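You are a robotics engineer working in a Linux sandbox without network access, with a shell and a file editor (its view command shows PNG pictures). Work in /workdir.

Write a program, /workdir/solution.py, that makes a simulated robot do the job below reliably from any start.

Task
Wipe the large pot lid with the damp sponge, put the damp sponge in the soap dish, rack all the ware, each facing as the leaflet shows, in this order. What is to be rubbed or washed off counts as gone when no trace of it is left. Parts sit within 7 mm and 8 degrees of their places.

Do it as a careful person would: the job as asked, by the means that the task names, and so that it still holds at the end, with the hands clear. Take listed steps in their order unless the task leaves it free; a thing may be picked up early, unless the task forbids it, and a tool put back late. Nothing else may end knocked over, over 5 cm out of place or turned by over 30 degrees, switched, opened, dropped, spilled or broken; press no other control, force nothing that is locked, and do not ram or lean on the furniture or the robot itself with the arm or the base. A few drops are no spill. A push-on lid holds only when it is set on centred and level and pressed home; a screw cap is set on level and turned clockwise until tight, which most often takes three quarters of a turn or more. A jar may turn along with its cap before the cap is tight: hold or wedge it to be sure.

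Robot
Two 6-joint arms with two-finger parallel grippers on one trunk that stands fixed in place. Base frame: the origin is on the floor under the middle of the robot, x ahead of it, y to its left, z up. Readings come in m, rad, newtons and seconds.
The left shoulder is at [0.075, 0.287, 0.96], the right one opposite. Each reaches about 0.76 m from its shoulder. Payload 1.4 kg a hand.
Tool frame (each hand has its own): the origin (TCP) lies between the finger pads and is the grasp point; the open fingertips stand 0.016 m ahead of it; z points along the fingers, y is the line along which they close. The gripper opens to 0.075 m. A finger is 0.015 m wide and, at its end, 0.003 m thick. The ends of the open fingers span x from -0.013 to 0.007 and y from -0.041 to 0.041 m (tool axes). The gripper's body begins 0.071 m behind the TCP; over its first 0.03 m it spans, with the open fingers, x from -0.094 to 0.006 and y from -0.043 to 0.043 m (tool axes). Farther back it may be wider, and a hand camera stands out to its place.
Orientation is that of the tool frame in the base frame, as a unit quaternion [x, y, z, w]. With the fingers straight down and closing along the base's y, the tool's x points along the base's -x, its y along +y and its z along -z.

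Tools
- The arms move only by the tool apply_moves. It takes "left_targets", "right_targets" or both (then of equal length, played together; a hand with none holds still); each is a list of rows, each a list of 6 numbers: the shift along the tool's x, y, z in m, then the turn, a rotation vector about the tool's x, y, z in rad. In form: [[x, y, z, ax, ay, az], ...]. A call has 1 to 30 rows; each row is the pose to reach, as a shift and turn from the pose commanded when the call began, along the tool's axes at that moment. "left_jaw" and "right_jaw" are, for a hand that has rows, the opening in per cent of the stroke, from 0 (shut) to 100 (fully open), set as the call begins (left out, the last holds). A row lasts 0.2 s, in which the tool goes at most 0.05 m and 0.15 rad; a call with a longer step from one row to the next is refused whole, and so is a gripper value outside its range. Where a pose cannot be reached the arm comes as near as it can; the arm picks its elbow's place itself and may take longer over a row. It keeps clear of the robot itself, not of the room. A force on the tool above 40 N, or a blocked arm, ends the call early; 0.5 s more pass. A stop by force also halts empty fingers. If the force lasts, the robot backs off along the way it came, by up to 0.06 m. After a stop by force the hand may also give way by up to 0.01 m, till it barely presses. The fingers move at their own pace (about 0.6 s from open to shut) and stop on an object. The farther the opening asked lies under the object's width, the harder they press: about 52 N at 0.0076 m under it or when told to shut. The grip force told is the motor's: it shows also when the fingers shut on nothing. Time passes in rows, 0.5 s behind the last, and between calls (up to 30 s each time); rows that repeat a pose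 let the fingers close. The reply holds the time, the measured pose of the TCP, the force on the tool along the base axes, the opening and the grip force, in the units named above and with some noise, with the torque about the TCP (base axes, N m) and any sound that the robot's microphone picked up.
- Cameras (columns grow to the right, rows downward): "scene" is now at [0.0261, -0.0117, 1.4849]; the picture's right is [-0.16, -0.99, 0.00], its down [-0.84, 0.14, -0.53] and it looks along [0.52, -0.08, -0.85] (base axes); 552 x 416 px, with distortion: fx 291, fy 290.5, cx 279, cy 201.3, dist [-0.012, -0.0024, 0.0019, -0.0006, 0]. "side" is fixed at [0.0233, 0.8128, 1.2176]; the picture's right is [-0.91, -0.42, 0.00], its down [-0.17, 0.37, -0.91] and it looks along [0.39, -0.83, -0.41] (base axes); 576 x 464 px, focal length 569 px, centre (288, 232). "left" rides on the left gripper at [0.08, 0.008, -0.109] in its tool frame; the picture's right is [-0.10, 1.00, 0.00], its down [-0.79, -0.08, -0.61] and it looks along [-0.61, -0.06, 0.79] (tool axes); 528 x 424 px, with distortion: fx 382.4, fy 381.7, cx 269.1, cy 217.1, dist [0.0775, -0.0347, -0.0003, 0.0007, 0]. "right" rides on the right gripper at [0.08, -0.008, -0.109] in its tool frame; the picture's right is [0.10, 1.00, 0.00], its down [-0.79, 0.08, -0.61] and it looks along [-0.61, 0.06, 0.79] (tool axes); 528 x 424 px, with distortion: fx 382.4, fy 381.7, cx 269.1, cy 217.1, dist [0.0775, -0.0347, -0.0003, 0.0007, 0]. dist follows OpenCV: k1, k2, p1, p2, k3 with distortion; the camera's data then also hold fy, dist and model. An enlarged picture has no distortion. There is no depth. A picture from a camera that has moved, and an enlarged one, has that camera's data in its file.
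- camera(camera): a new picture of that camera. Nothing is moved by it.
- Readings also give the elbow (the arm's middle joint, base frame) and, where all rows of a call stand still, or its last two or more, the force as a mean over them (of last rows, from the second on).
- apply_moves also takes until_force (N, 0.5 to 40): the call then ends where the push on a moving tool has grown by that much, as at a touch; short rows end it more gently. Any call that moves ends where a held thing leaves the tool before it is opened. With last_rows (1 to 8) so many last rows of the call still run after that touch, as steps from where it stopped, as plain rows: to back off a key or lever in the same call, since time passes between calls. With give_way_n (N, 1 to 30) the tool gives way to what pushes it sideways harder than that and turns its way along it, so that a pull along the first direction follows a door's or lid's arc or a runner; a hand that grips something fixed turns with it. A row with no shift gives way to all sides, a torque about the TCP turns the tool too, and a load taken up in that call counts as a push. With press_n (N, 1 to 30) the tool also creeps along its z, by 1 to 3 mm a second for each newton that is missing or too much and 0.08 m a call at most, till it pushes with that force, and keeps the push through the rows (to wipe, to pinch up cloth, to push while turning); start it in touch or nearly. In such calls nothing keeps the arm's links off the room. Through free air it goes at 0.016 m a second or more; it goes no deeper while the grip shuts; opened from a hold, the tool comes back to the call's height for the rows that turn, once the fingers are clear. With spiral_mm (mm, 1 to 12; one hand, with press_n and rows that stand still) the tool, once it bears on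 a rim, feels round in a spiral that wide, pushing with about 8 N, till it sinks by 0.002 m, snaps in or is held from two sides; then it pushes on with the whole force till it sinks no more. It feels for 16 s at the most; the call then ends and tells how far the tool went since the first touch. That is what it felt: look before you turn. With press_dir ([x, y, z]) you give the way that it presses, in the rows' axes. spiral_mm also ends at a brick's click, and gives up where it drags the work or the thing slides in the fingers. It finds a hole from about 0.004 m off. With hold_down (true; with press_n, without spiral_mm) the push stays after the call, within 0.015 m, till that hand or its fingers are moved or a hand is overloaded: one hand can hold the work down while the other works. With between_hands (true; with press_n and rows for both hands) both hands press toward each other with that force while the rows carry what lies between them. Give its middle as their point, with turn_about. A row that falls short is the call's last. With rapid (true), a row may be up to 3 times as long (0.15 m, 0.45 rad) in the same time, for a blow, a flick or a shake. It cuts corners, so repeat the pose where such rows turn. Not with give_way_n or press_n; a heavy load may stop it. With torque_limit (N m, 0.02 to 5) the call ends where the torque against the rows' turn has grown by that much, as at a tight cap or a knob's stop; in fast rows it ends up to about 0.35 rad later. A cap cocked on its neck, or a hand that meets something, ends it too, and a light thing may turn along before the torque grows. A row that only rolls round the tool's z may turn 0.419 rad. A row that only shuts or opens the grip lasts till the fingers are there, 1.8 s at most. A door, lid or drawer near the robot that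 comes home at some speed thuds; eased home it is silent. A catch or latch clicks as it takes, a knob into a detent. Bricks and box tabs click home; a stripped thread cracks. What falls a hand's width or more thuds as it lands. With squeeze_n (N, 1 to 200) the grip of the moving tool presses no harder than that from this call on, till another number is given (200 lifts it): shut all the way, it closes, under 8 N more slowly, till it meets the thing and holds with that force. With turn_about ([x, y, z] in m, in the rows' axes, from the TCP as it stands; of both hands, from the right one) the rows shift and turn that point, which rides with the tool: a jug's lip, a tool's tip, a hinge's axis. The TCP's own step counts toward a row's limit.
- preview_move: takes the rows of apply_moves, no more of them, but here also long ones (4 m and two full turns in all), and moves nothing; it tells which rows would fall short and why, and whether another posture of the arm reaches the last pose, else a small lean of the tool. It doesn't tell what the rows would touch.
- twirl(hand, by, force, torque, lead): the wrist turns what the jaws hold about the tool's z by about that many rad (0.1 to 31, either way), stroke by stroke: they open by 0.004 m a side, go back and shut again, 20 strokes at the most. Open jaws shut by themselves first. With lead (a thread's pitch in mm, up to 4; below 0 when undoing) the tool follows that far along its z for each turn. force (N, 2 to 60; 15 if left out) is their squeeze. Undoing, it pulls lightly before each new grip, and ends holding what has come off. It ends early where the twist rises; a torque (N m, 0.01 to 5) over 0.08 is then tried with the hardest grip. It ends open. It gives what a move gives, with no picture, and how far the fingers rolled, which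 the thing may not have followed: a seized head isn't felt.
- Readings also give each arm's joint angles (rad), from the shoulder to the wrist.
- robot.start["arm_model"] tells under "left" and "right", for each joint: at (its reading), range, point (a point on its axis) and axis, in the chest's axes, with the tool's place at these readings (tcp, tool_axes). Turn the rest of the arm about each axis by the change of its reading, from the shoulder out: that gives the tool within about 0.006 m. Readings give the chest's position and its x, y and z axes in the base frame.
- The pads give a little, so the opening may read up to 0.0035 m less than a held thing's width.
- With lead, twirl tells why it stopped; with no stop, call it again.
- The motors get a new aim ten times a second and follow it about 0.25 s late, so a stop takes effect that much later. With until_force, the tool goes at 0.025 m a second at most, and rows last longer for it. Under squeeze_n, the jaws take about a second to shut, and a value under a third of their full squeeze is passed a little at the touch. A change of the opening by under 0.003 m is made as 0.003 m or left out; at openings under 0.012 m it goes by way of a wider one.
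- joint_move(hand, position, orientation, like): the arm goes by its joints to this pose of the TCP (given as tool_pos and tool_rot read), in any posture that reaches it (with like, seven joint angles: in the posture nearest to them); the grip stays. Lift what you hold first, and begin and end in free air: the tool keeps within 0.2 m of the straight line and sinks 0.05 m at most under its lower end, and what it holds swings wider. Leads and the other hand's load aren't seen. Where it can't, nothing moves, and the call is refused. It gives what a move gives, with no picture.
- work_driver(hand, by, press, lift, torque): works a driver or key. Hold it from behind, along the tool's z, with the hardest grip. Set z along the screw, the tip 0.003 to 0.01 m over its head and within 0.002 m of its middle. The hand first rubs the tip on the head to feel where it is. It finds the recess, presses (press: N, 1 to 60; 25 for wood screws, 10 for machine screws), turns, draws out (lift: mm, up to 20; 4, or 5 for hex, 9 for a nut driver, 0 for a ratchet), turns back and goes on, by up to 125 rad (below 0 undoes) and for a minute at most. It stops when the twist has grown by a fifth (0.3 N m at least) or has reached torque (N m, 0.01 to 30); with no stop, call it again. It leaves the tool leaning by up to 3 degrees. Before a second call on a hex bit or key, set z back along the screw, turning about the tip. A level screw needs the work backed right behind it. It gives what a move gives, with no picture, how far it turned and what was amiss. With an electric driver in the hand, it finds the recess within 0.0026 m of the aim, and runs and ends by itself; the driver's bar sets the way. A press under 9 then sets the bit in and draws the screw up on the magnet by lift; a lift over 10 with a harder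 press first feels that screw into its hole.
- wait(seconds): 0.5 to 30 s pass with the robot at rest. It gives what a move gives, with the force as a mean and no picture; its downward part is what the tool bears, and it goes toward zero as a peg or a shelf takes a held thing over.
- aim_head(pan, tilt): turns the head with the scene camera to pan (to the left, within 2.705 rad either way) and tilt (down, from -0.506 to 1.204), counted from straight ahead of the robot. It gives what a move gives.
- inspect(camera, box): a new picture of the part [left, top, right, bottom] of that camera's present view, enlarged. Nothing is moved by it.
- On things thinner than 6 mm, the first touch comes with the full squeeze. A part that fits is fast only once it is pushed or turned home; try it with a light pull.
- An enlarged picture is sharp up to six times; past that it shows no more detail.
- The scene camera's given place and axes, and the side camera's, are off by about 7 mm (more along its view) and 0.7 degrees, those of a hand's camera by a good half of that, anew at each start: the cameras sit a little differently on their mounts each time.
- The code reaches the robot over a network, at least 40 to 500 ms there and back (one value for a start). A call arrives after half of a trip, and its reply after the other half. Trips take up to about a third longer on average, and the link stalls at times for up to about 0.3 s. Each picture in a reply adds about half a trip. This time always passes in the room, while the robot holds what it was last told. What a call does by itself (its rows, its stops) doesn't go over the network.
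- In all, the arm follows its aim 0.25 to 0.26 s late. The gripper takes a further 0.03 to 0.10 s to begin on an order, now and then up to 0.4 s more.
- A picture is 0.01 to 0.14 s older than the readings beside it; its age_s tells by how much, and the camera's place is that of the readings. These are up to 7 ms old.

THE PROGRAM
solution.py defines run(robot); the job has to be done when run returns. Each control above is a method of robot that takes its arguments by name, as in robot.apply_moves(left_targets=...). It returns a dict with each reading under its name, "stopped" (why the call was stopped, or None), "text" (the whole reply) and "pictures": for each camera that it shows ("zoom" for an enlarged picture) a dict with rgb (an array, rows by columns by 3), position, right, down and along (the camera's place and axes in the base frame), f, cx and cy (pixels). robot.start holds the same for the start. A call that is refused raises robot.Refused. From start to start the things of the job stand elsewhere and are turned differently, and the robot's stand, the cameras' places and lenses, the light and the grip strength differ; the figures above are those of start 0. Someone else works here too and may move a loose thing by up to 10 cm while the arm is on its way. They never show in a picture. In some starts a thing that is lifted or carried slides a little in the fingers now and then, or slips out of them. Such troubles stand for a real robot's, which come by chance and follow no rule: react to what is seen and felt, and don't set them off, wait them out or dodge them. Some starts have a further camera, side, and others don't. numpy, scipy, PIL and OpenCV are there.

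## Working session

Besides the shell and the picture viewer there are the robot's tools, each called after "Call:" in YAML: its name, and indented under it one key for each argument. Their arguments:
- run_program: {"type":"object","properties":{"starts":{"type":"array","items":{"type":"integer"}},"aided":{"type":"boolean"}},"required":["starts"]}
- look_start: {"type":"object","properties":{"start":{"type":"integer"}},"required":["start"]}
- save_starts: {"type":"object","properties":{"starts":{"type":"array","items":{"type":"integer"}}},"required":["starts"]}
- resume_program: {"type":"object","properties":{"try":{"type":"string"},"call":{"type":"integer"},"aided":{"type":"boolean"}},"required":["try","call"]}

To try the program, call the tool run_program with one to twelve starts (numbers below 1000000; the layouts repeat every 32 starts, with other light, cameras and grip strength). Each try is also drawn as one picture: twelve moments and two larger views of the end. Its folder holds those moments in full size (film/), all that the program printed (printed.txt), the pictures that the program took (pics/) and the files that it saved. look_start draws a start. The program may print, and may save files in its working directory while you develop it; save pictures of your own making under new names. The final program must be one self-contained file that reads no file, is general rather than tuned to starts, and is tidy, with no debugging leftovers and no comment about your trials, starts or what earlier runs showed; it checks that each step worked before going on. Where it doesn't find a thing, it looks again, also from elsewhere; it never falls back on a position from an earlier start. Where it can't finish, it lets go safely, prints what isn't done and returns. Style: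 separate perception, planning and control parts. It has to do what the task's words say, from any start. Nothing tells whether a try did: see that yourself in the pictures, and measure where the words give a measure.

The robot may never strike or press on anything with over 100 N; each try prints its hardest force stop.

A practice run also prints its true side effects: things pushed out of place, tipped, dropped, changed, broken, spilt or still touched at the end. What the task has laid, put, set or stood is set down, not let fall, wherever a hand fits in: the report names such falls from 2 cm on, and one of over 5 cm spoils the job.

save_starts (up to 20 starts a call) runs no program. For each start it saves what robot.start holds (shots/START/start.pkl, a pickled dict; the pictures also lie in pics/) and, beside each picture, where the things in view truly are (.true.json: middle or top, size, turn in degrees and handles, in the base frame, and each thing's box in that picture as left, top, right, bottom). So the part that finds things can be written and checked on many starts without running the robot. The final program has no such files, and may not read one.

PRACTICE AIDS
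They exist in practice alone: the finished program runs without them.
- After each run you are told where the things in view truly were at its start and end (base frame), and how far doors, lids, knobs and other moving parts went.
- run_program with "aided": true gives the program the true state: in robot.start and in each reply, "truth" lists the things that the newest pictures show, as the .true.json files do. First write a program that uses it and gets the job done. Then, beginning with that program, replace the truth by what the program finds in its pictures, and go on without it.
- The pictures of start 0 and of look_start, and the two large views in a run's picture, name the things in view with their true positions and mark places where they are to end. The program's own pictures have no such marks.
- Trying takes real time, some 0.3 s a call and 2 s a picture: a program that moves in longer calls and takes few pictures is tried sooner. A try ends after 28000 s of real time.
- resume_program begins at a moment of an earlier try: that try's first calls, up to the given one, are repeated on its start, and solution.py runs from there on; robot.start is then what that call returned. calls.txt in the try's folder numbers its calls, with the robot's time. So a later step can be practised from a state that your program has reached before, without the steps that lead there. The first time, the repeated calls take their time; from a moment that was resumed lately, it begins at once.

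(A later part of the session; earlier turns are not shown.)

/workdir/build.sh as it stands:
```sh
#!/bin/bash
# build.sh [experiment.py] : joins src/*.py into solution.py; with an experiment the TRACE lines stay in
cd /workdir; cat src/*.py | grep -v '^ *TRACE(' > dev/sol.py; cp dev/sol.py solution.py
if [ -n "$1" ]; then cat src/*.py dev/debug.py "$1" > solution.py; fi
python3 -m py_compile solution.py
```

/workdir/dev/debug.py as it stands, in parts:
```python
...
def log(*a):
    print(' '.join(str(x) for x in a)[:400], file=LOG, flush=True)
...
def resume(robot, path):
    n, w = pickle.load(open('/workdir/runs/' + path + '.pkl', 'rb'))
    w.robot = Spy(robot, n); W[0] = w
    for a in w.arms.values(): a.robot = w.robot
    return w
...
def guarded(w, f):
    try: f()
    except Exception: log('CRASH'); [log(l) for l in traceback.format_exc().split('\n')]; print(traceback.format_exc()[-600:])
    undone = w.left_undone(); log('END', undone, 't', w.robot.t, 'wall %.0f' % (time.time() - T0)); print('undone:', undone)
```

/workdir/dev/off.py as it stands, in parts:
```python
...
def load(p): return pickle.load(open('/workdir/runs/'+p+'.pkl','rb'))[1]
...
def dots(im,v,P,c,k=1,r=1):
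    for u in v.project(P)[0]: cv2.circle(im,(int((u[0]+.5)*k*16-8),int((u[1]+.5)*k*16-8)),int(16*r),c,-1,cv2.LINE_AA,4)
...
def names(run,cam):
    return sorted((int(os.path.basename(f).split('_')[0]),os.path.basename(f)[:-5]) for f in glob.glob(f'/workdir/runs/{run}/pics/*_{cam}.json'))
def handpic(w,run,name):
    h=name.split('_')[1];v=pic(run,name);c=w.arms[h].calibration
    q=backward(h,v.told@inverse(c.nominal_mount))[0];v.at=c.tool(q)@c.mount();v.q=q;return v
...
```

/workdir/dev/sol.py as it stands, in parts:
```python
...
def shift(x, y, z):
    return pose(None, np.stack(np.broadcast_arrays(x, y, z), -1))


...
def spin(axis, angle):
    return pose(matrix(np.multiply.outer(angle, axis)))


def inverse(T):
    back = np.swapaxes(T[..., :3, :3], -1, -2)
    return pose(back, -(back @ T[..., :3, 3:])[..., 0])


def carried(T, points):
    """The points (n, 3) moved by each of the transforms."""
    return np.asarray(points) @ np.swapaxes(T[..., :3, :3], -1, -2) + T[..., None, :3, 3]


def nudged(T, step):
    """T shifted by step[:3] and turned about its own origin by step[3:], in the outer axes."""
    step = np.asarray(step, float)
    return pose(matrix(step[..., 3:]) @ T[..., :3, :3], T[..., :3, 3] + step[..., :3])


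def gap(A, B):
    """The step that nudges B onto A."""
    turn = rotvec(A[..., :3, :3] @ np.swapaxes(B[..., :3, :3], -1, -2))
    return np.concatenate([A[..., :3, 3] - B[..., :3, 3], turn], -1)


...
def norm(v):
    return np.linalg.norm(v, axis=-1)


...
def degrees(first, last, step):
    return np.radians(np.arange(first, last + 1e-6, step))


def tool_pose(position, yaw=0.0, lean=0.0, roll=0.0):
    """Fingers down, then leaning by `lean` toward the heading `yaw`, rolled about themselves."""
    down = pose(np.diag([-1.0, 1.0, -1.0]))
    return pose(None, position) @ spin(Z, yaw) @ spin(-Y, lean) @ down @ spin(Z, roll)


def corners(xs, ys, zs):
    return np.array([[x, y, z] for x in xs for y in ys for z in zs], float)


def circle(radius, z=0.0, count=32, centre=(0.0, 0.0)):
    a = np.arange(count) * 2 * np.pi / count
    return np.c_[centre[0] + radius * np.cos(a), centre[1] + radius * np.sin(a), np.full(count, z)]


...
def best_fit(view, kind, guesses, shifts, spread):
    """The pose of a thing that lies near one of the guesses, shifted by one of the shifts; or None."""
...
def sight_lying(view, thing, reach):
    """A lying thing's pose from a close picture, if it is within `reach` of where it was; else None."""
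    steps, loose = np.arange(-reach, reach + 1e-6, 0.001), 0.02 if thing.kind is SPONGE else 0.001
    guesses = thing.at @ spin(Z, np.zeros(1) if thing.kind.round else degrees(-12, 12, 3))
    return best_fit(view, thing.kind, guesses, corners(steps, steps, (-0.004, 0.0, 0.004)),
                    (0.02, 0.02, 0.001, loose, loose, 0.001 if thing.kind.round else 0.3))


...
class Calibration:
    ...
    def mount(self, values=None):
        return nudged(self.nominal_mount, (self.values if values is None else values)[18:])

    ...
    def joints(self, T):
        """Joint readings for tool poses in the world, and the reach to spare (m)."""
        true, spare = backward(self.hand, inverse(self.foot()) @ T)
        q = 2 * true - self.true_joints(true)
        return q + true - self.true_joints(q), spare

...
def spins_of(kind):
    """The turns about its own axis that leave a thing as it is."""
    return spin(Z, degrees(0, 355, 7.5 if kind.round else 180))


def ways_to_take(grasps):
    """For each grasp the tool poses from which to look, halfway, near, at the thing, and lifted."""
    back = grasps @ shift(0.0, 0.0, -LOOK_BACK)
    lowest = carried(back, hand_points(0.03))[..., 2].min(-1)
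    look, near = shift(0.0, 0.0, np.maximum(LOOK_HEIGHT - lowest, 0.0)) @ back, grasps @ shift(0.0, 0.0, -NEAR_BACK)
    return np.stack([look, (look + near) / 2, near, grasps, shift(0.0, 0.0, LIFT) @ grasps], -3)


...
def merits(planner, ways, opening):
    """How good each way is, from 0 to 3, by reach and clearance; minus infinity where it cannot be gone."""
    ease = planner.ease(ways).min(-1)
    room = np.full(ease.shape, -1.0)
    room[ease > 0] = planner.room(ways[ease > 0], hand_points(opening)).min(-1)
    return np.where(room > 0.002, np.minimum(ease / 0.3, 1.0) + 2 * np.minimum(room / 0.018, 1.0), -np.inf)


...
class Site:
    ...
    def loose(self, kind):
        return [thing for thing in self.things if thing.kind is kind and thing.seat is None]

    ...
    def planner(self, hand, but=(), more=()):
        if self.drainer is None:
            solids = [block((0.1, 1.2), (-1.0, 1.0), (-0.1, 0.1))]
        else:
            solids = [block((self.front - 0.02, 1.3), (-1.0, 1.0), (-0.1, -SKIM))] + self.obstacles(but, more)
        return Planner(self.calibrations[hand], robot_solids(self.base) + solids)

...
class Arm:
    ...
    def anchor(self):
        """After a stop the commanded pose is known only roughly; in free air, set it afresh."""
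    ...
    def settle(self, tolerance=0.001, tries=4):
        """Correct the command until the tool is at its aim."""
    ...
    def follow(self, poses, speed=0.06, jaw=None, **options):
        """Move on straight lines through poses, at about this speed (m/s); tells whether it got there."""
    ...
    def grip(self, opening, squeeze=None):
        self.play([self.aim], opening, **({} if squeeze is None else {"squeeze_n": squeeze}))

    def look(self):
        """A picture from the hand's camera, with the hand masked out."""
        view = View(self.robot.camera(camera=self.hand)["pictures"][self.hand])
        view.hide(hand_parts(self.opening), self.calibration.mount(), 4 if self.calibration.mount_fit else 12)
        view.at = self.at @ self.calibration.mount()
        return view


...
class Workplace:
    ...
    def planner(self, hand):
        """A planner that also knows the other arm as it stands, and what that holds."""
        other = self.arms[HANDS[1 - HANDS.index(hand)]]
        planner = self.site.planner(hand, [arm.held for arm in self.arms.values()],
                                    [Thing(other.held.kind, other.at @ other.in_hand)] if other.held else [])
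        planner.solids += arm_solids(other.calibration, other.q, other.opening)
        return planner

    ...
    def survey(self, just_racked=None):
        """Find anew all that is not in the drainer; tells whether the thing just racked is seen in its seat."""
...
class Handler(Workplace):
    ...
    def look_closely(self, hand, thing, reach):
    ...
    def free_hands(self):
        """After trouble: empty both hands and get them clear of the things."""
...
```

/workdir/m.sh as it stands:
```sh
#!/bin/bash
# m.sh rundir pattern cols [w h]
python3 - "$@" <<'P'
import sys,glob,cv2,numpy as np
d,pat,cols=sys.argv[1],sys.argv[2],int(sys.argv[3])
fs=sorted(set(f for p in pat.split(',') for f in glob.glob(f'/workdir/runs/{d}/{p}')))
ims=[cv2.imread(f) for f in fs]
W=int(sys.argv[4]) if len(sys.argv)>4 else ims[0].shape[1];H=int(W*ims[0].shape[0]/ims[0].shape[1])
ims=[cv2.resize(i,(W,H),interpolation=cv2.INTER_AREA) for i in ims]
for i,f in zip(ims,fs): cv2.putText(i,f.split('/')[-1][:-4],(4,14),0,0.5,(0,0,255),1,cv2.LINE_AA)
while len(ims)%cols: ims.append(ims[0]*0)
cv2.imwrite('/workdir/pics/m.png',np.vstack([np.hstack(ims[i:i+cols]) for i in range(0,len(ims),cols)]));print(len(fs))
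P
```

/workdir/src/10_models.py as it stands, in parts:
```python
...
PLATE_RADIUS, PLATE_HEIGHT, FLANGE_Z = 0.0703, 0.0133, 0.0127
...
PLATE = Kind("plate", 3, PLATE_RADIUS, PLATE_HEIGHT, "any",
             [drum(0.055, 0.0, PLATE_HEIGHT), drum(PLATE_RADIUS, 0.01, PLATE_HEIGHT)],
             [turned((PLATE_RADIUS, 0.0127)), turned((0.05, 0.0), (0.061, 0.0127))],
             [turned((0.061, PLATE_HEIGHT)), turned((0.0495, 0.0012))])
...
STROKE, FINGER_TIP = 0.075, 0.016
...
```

View /workdir/pics/m.png

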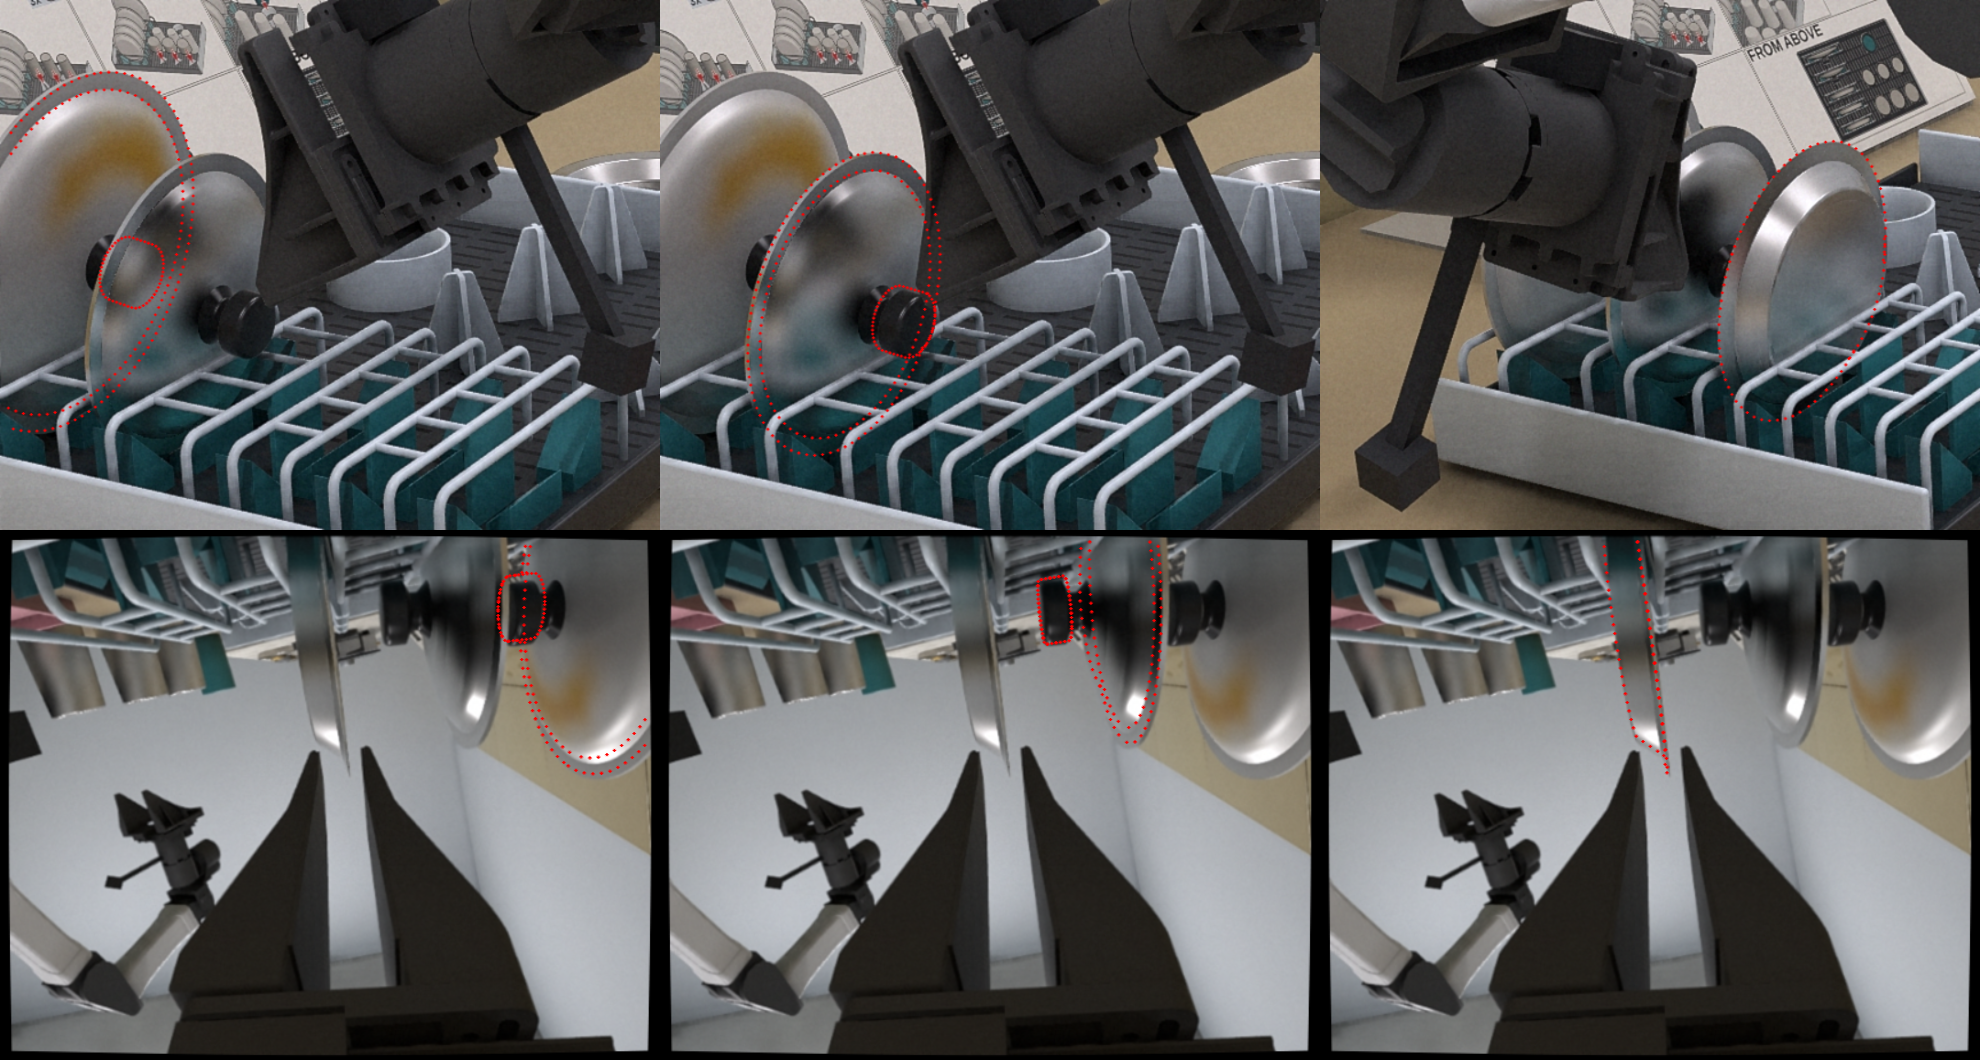

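```bash
cd /workdir && cat > dev/pinch.py <<'P'
def trial(w, hand, thing, slope, depth, mode, far):
    arm = w.arms[hand]; tips = shift(0, 0, -FINGER_TIP)
    g = tool_pose((-0.061, 0.0, PLATE_HEIGHT), 0.0, np.pi / 2 - np.radians(slope), np.array([-np.pi / 2, np.pi / 2])) @ tips
    gs = (spins_of(PLATE)[:, None] @ g).reshape(-1, 4, 4)
    pl = w.site.planner(hand, (thing,)); ways = ways_to_take(thing.at @ gs)
    home = np.array([0.52, 0.33, 0]) - thing.at[:3, 3]
    sc = merits(pl, ways, 0.016) - 0.3 * norm(arm.calibration.joints(ways[:, 0])[0] - arm.q) + 5 * ways[:, 3, :3, 2] @ home
    grasp = gs[sc.argmax()]
    if far or norm(gap(thing.at @ grasp, arm.at)[3:]) > 0.2:
        w.go(hand, ways_to_take(thing.at @ grasp)[0], 0.016); w.look_closely(hand, thing, 0.03)
        arm.follow(ways_to_take(thing.at @ grasp)[1:3], 0.1)
    else:
        w.look_closely(hand, thing, 0.03); arm.follow(ways_to_take(thing.at @ grasp)[2:3], 0.1)
    arm.settle(0.0015); w.look_closely(hand, thing, 0.006)
    T = thing.at @ grasp @ shift(0, 0, depth / 1000)
    arm.follow([T @ shift(0, 0, -0.025), T], 0.04); arm.settle()
    planned = (inverse(arm.at) @ thing.at @ grasp)[:3, 3] * 1000
    v = arm.look(); at = sight_lying(v, thing, 0.004)
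    seen = (inverse(arm.at) @ at @ grasp)[:3, 3] * 1000 if at is not None else None
    before = arm.at
    if mode == 'a': arm.grip(0.0, 15.0)
    elif mode == 'c': arm.grip(0.0, 5.0)
    else: arm.grip(0.0035, 200)
    o1 = arm.opening; pushed = (inverse(before) @ arm.at)[:3, 3] * 1000
    msg = ''
    if o1 > 0.0008:
        arm.follow([shift(0, 0, 0.07) @ T], 0.05); o2 = arm.opening; arm.grip(0.0, 50.0); o3 = arm.opening
        v = arm.look(); v.at = arm.calibration.mount()
        hold = grasp @ shift(0, 0, FINGER_TIP); hold = nudged(hold, np.r_[0, 0, 0, np.cross(hold[:3, 2], Z) / np.cos(np.radians(slope)) * np.radians(slope)]) @ tips
        pin = shift(0, 0, 0.008); steps = np.arange(-0.012, 0.0121, 0.001)
        at = best_fit(v, PLATE, pin @ spin(X, degrees(-24, 24, 2)) @ inverse(pin) @ inverse(hold), corners(steps[6:-6], (-.001, 0, .001), steps), (0.008, 0.001, 0.008, 0.05, 0.02, 0.03))
        if at is not None:
            c = carried(at, [[0, 0, FLANGE_Z]])[0]
            msg = 'overlap %.1f tilt %.1f side %.1f' % ((FINGER_TIP - (norm(c - pin[:3, 3]) + 0.008 - PLATE_RADIUS)) * 1000, np.degrees(np.arcsin(at[2, 2])), c[0] * 1000)
        msg = 'lifted %.1f %.1f ' % (o2 * 1000, o3 * 1000) + msg
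        arm.anchor(); arm.follow([T], 0.05); msg += ' back %.1f' % (arm.opening * 1000)
    arm.grip(0.016); arm.follow([T @ shift(0, 0, -0.05)], 0.06); arm.anchor()
    log('TRIAL', slope, depth, mode, 'plan', planned, 'seen', seen, 'shut %.1f' % (o1 * 1000), pushed, msg, 'merit %.1f' % sc.max())
def go(w):
    thing = max(w.site.loose(PLATE), key=lambda t: t.at[1, 3])
    todo = [(s, d, m) for s in (27, 30, 36, 42) for m in 'ab' for d in (-3, 0, 3)] + [(30, 7, 'a'), (36, 0, 'c'), (36, 7, 'a')]
    far = True
    for s, d, m in todo:
        try: trial(w, 'left', thing, s, d, m, far); far = False
        except Trouble as e:
            log('T', s, d, m, e); w.free_hands(); w.survey(); far = True; thing = max(w.site.loose(PLATE), key=lambda t: t.at[1, 3])
def run(robot):
    w = resume(robot, '029_start0/c173'); guarded(w, lambda: go(w))
P
./build.sh dev/pinch.py
```

```text
(no output)
```

Call:
resume_program:
  try: "029_start0"
  call: 173

```text
start 0: the program ran to its end; ended at 604 s after 356 calls; force stops 0; side effects: none; picture: runs/030_start0/film.png
truly, at the start (base frame, m): 
truly, at the end (base frame, m): 
undone: ['putting the sponge in the soap dish', 'racking a plate', 'racking a plate', 'racking a plate', 'racking a tumbler', 'racking a tumbler', 'racking a tumbler', 'racking a bowl', 'racking a bowl', 'racking a bowl', 'racking a cutlery cup']
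```

```bash
cd /workdir && grep -v "   fit\|   at" runs/030_start0/log.txt | cut -c1-220 | head -60
```

```text
TRIAL 27 -3 a plan [-1.5 -2.3  2.5] seen [-0.1 -2.7  1.4] shut 0.0 [-2.2 -3.2 -0.7]  merit 2.0
TRIAL 27 0 a plan [-0.6 -0.2 -0.3] seen [-2.9 -0.7  2.1] shut 0.0 [ 2.2  1.5 -0.2]  merit 2.5
TRIAL 27 3 a plan [-0.   0.1 -2.9] seen [ 2.6  0.6 -6.1] shut 0.0 [-1.2 -0.5  0.6]  merit 2.8
TRIAL 27 -3 b plan [0.5 0.1 2.6] seen [3.  1.3 7.4] shut 4.0 [-2.3 -0.9  0.2] lifted 4.0 0.0  back 0.0 merit 2.8
TRIAL 27 0 b plan [ 0.3  0.9 -0.3] seen [ 4.9  0.7 -2.5] shut 4.0 [-1.3 -0.6  0.1] lifted 4.0 0.0  back 0.0 merit 2.9
TRIAL 27 3 b plan [ 0.3  0.3 -3.6] seen [ 5.7  0.  -5.5] shut 4.0 [ 0.4  0.9 -0.2] lifted 4.0 0.0  back 0.0 merit 2.8
TRIAL 30 -3 a plan [0.2 0.2 3.3] seen [ 3.1  1.  -0.9] shut 0.0 [-0.8 -0.6  0.5]  merit 2.8
TRIAL 30 0 a plan [ 0.3  0.5 -0.2] seen [ 4.2  0.1 -2.1] shut 0.0 [0.7 0.6 0.2]  merit 2.9
TRIAL 30 3 a plan [ 0.4 -0.1 -3.2] seen [ 2.3 -1.5 -4.1] shut 0.0 [ 0.1 -0.2  0.1]  merit 2.9
TRIAL 30 -3 b plan [ 0.4 -0.5  3.2] seen [3.3 0.6 4.1] shut 4.0 [-1.7 -2.3  1.1] lifted 4.0 0.0  back 0.0 merit 2.9
TRIAL 30 0 b plan [-0.6  0.3 -0.7] seen [ 3.4  0.4 -2.2] shut 4.0 [-0.4  0.2  0.1] lifted 4.0 0.0  back 0.0 merit 2.9
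TRIAL 30 3 b plan [ 0.6 -0.1 -3.2] seen [ 2.3 -0.5 -3.9] shut 4.0 [ 1.  -0.4 -0.1] lifted 4.0 0.0 overlap 5.8 tilt -2.0 side 1.2 back 0.0 merit 2.9
TRIAL 36 -3 a plan [-0.2 -0.4  2.5] seen [ 2.1 -0.3  2.6] shut 0.0 [-1.7 -1.9  0.7]  merit 2.9
TRIAL 36 0 a plan [ 0.1 -0.2 -0.6] seen [ 1.9 -1.6  0. ] shut 0.0 [0.3 1.  0. ]  merit 2.9
TRIAL 36 3 a plan [ 0.7 -0.6 -3.3] seen [ 0.7 -0.2 -1.1] shut 0.0 [-0.1 -0.   0.8]  merit 2.9
TRIAL 36 -3 b plan [-0.4 -1.8  3.7] seen [-0.7 -1.4  3.8] shut 4.0 [ 0.2 -0.7  0.5] lifted 4.0 0.0  back 0.0 merit 2.9
TRIAL 36 0 b plan [-0.1 -0.6 -0.5] seen [ 1.4 -1.5  0.8] shut 4.0 [-0.  -0.1 -0. ] lifted 4.0 0.0 overlap 8.9 tilt -8.1 side 1.4 back 0.0 merit 2.9
TRIAL 36 3 b plan [-0.4 -0.7 -2.6] seen [ 0.7 -0.5  0.2] shut 4.0 [ 0.4 -0.8  0.7] lifted 4.0 0.0 overlap 11.1 tilt -6.4 side -0.9 back 0.0 merit 2.9
TRIAL 42 -3 a plan [-0.1 -0.8  2.3] seen [1.3 0.5 6.7] shut 0.0 [-1.1 -0.3 -0.3]  merit 2.9
TRIAL 42 0 a plan [ 1.3 -0.1 -0. ] seen [ 0.1 -1.3  1.1] shut 0.0 [-0.9 -0.1 -0.1]  merit 3.0
TRIAL 42 3 a plan [ 0.4 -0.4 -3. ] seen [ 1.7  0.  -0.7] shut 0.0 [-1.7 -2.   0.8]  merit 3.0
TRIAL 42 -3 b plan [0.7 0.5 2.7] seen [2.1 0.7 3.5] shut 4.0 [-0.7  0.3 -0.3] lifted 4.0 0.0  back 0.0 merit 2.9
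TRIAL 42 0 b plan [ 0.3 -0.6  0.3] seen [ 0.2 -0.9  1.4] shut 4.0 [ 0.5 -1.  -0. ] lifted 4.0 0.0  back 0.0 merit 3.0
TRIAL 42 3 b plan [-0.5 -0.2 -3.1] seen [-0.3  0.5 -1.2] shut 4.0 [-0.1  0.6 -0.1] lifted 4.0 0.0  back 0.0 merit 3.0
TRIAL 30 7 a plan [-0.2  0.4 -7.5] seen [ 3.8 -0.2 -6.1] shut 0.0 [-0.3  1.5 -0.2]  merit 2.9
TRIAL 36 0 c plan [ 0.8 -0.1 -0.4] seen [1.8 1.  1.5] shut 0.0 [-1.9 -2.2  0.8]  merit 2.9
TRIAL 36 7 a plan [ 0.4  0.4 -6.6] seen [ 0.6  0.8 -3.2] shut 0.0 [-0.7 -0.1  1.3]  merit 2.9
END ['putting the sponge in the soap dish', 'racking a plate', 'racking a plate', 'racking a plate', 'racking a tumbler', 'racking a tumbler', 'racking a tumbler', 'racking a bowl', 'racking a bowl', 'racking a bowl', 'r
```

```bash
cd /workdir && head -24 runs/030_start0/log.txt | cut -c1-150; ./m.sh 030_start0 'd00[1-9]*,d01[0-2]*' 4 500
```

```text
   fit plate 0.62 [ 2.6  6.1 -0.2 -0.1 -0.  -0. ] d001
   fit plate 0.66 [-3.2  1.8  2.5 -0.1 -0.4  0. ] d002
   fit plate 0.65 [-1.6 -0.5  0.9 -0.1 -0.2  0. ] d003
TRIAL 27 -3 a plan [-1.5 -2.3  2.5] seen [-0.1 -2.7  1.4] shut 0.0 [-2.2 -3.2 -0.7]  merit 2.0
   fit plate 0.69 [-0.9  2.1  2.3 -0.1 -0.5 -0. ] d004
   fit plate 0.73 [-5.2 -3.9  0.2 -0.2 -0.3  0. ] d005
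   fit plate 0.61 [ 3.2  0.3 -0.6 -0.1  0.  -0. ] d006
TRIAL 27 0 a plan [-0.6 -0.2 -0.3] seen [-2.9 -0.7  2.1] shut 0.0 [ 2.2  1.5 -0.2]  merit 2.5
   fit plate 0.73 [-0.7  4.3  1.8 -0.2 -0.3 -0. ] d007
   fit plate 0.69 [-1.6 -4.  -1.1  0.1 -0.2  0. ] d008
   fit plate 0.63 [-3.9 -0.7  1.1 -0.4 -0.5 -0. ] d009
TRIAL 27 3 a plan [-0.   0.1 -2.9] seen [ 2.6  0.6 -6.1] shut 0.0 [-1.2 -0.5  0.6]  merit 2.8
   fit plate 0.73 [-0.3  1.5  1.8 -0.1 -0.4 -0. ] d010
   fit plate 0.66 [ 0.4 -1.5 -0.9 -0.  -0.1 -0. ] d011
   fit plate 0.66 [ 2.4 -3.7 -3.2 -0.2  0.3  0. ] d012
   fit plate 0.31 [-3.1  2.1  5.4 -7.4  0.1 -2.3] d013
TRIAL 27 -3 b plan [0.5 0.1 2.6] seen [3.  1.3 7.4] shut 4.0 [-2.3 -0.9  0.2] lifted 4.0 0.0  back 0.0 merit 2.8
   fit plate 0.70 [ 0.4  1.1 -0.4 -0.1 -0.3  0. ] d014
   fit plate 0.67 [-2.7 -2.9  0.   0.  -0.2 -0. ] d015
   fit plate 0.63 [-3.  -3.9  1.2 -0.2 -0.6  0. ] d016
   fit plate 0.33 [ -1.7   2.2   5.6 -18.7  -0.1   5. ] d017
TRIAL 27 0 b plan [ 0.3  0.9 -0.3] seen [ 4.9  0.7 -2.5] shut 4.0 [-1.3 -0.6  0.1] lifted 4.0 0.0  back 0.0 merit 2.9
   fit plate 0.68 [ 0.2  0.2  0.9 -0.1 -0.3  0. ] d018
   fit plate 0.71 [-5.  -3.4  0.6 -0.1 -0.7 -0. ] d019
12
```

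View /workdir/pics/m.png

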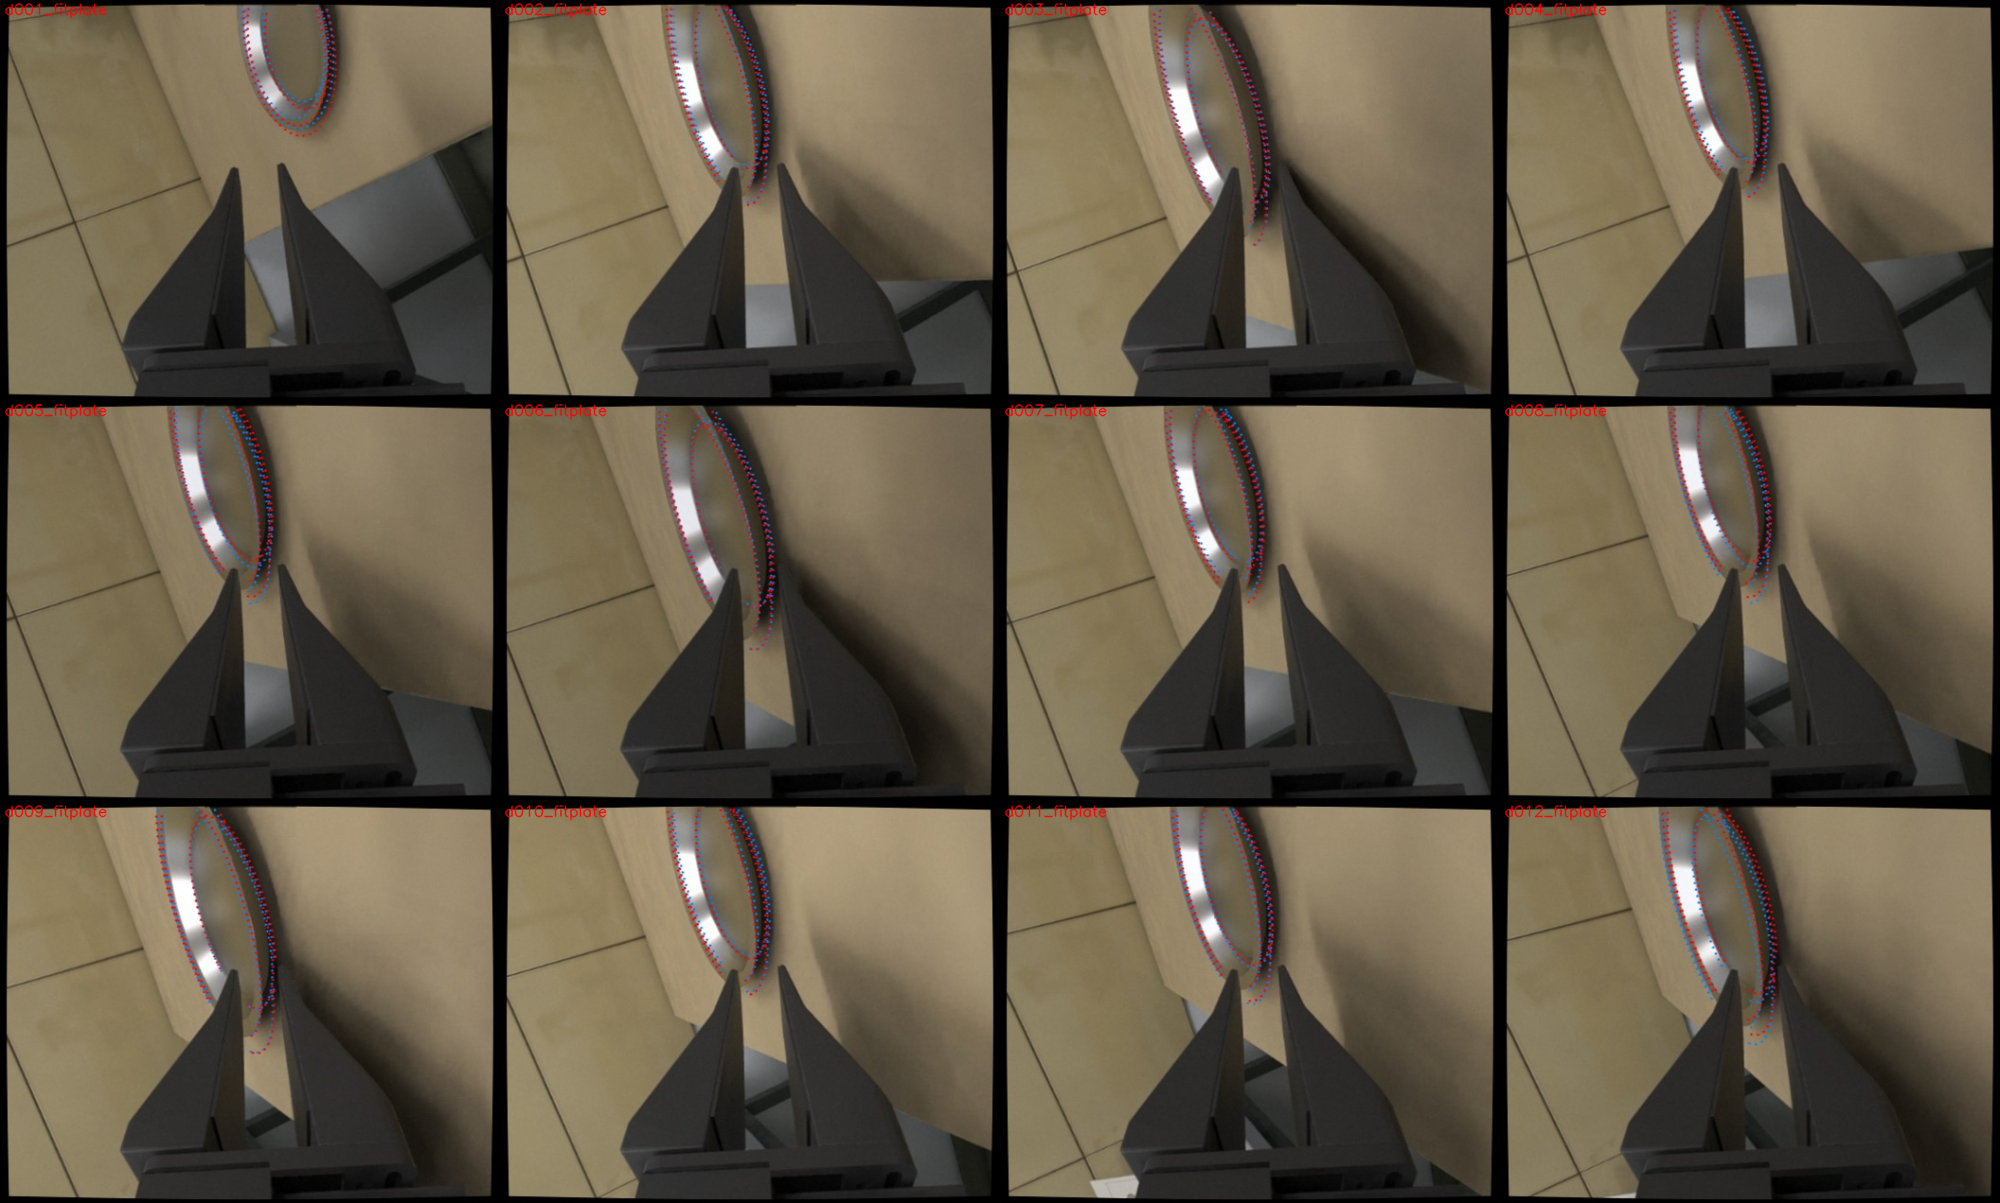

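```bash
cd /workdir/dev && cat > t1.py <<'P'
from off import *
R='030_start0';w=load('029_start0/c173');ns=[n for k,n in names(R,'left')];print(ns[:8],len(ns))
t=max(w.site.loose(PLATE),key=lambda t:t.at[1,3]);ims=[]
for n in (ns[0],ns[1],ns[2],ns[5],ns[50],ns[-2]):
    v=handpic(w,R,n);im=cv2.resize(v.rgb[:,:,::-1],None,fx=3.5,fy=3.5,interpolation=cv2.INTER_CUBIC)
    dots(im,v,carried(t.at,circle(PLATE_RADIUS,0.0127,90)),(0,0,255),3.5,1.3)
    ims.append(im[:1000,500:1400 - 230])
cv2.imwrite('/workdir/pics/m.png',np.vstack([np.hstack(ims[:3]),np.hstack(ims[3:])]))
P
python3 t1.py
```

```text
['205_left', '209_left', '216_left', '220_left', '223_left', '229_left', '233_left', '236_left'] 93
```

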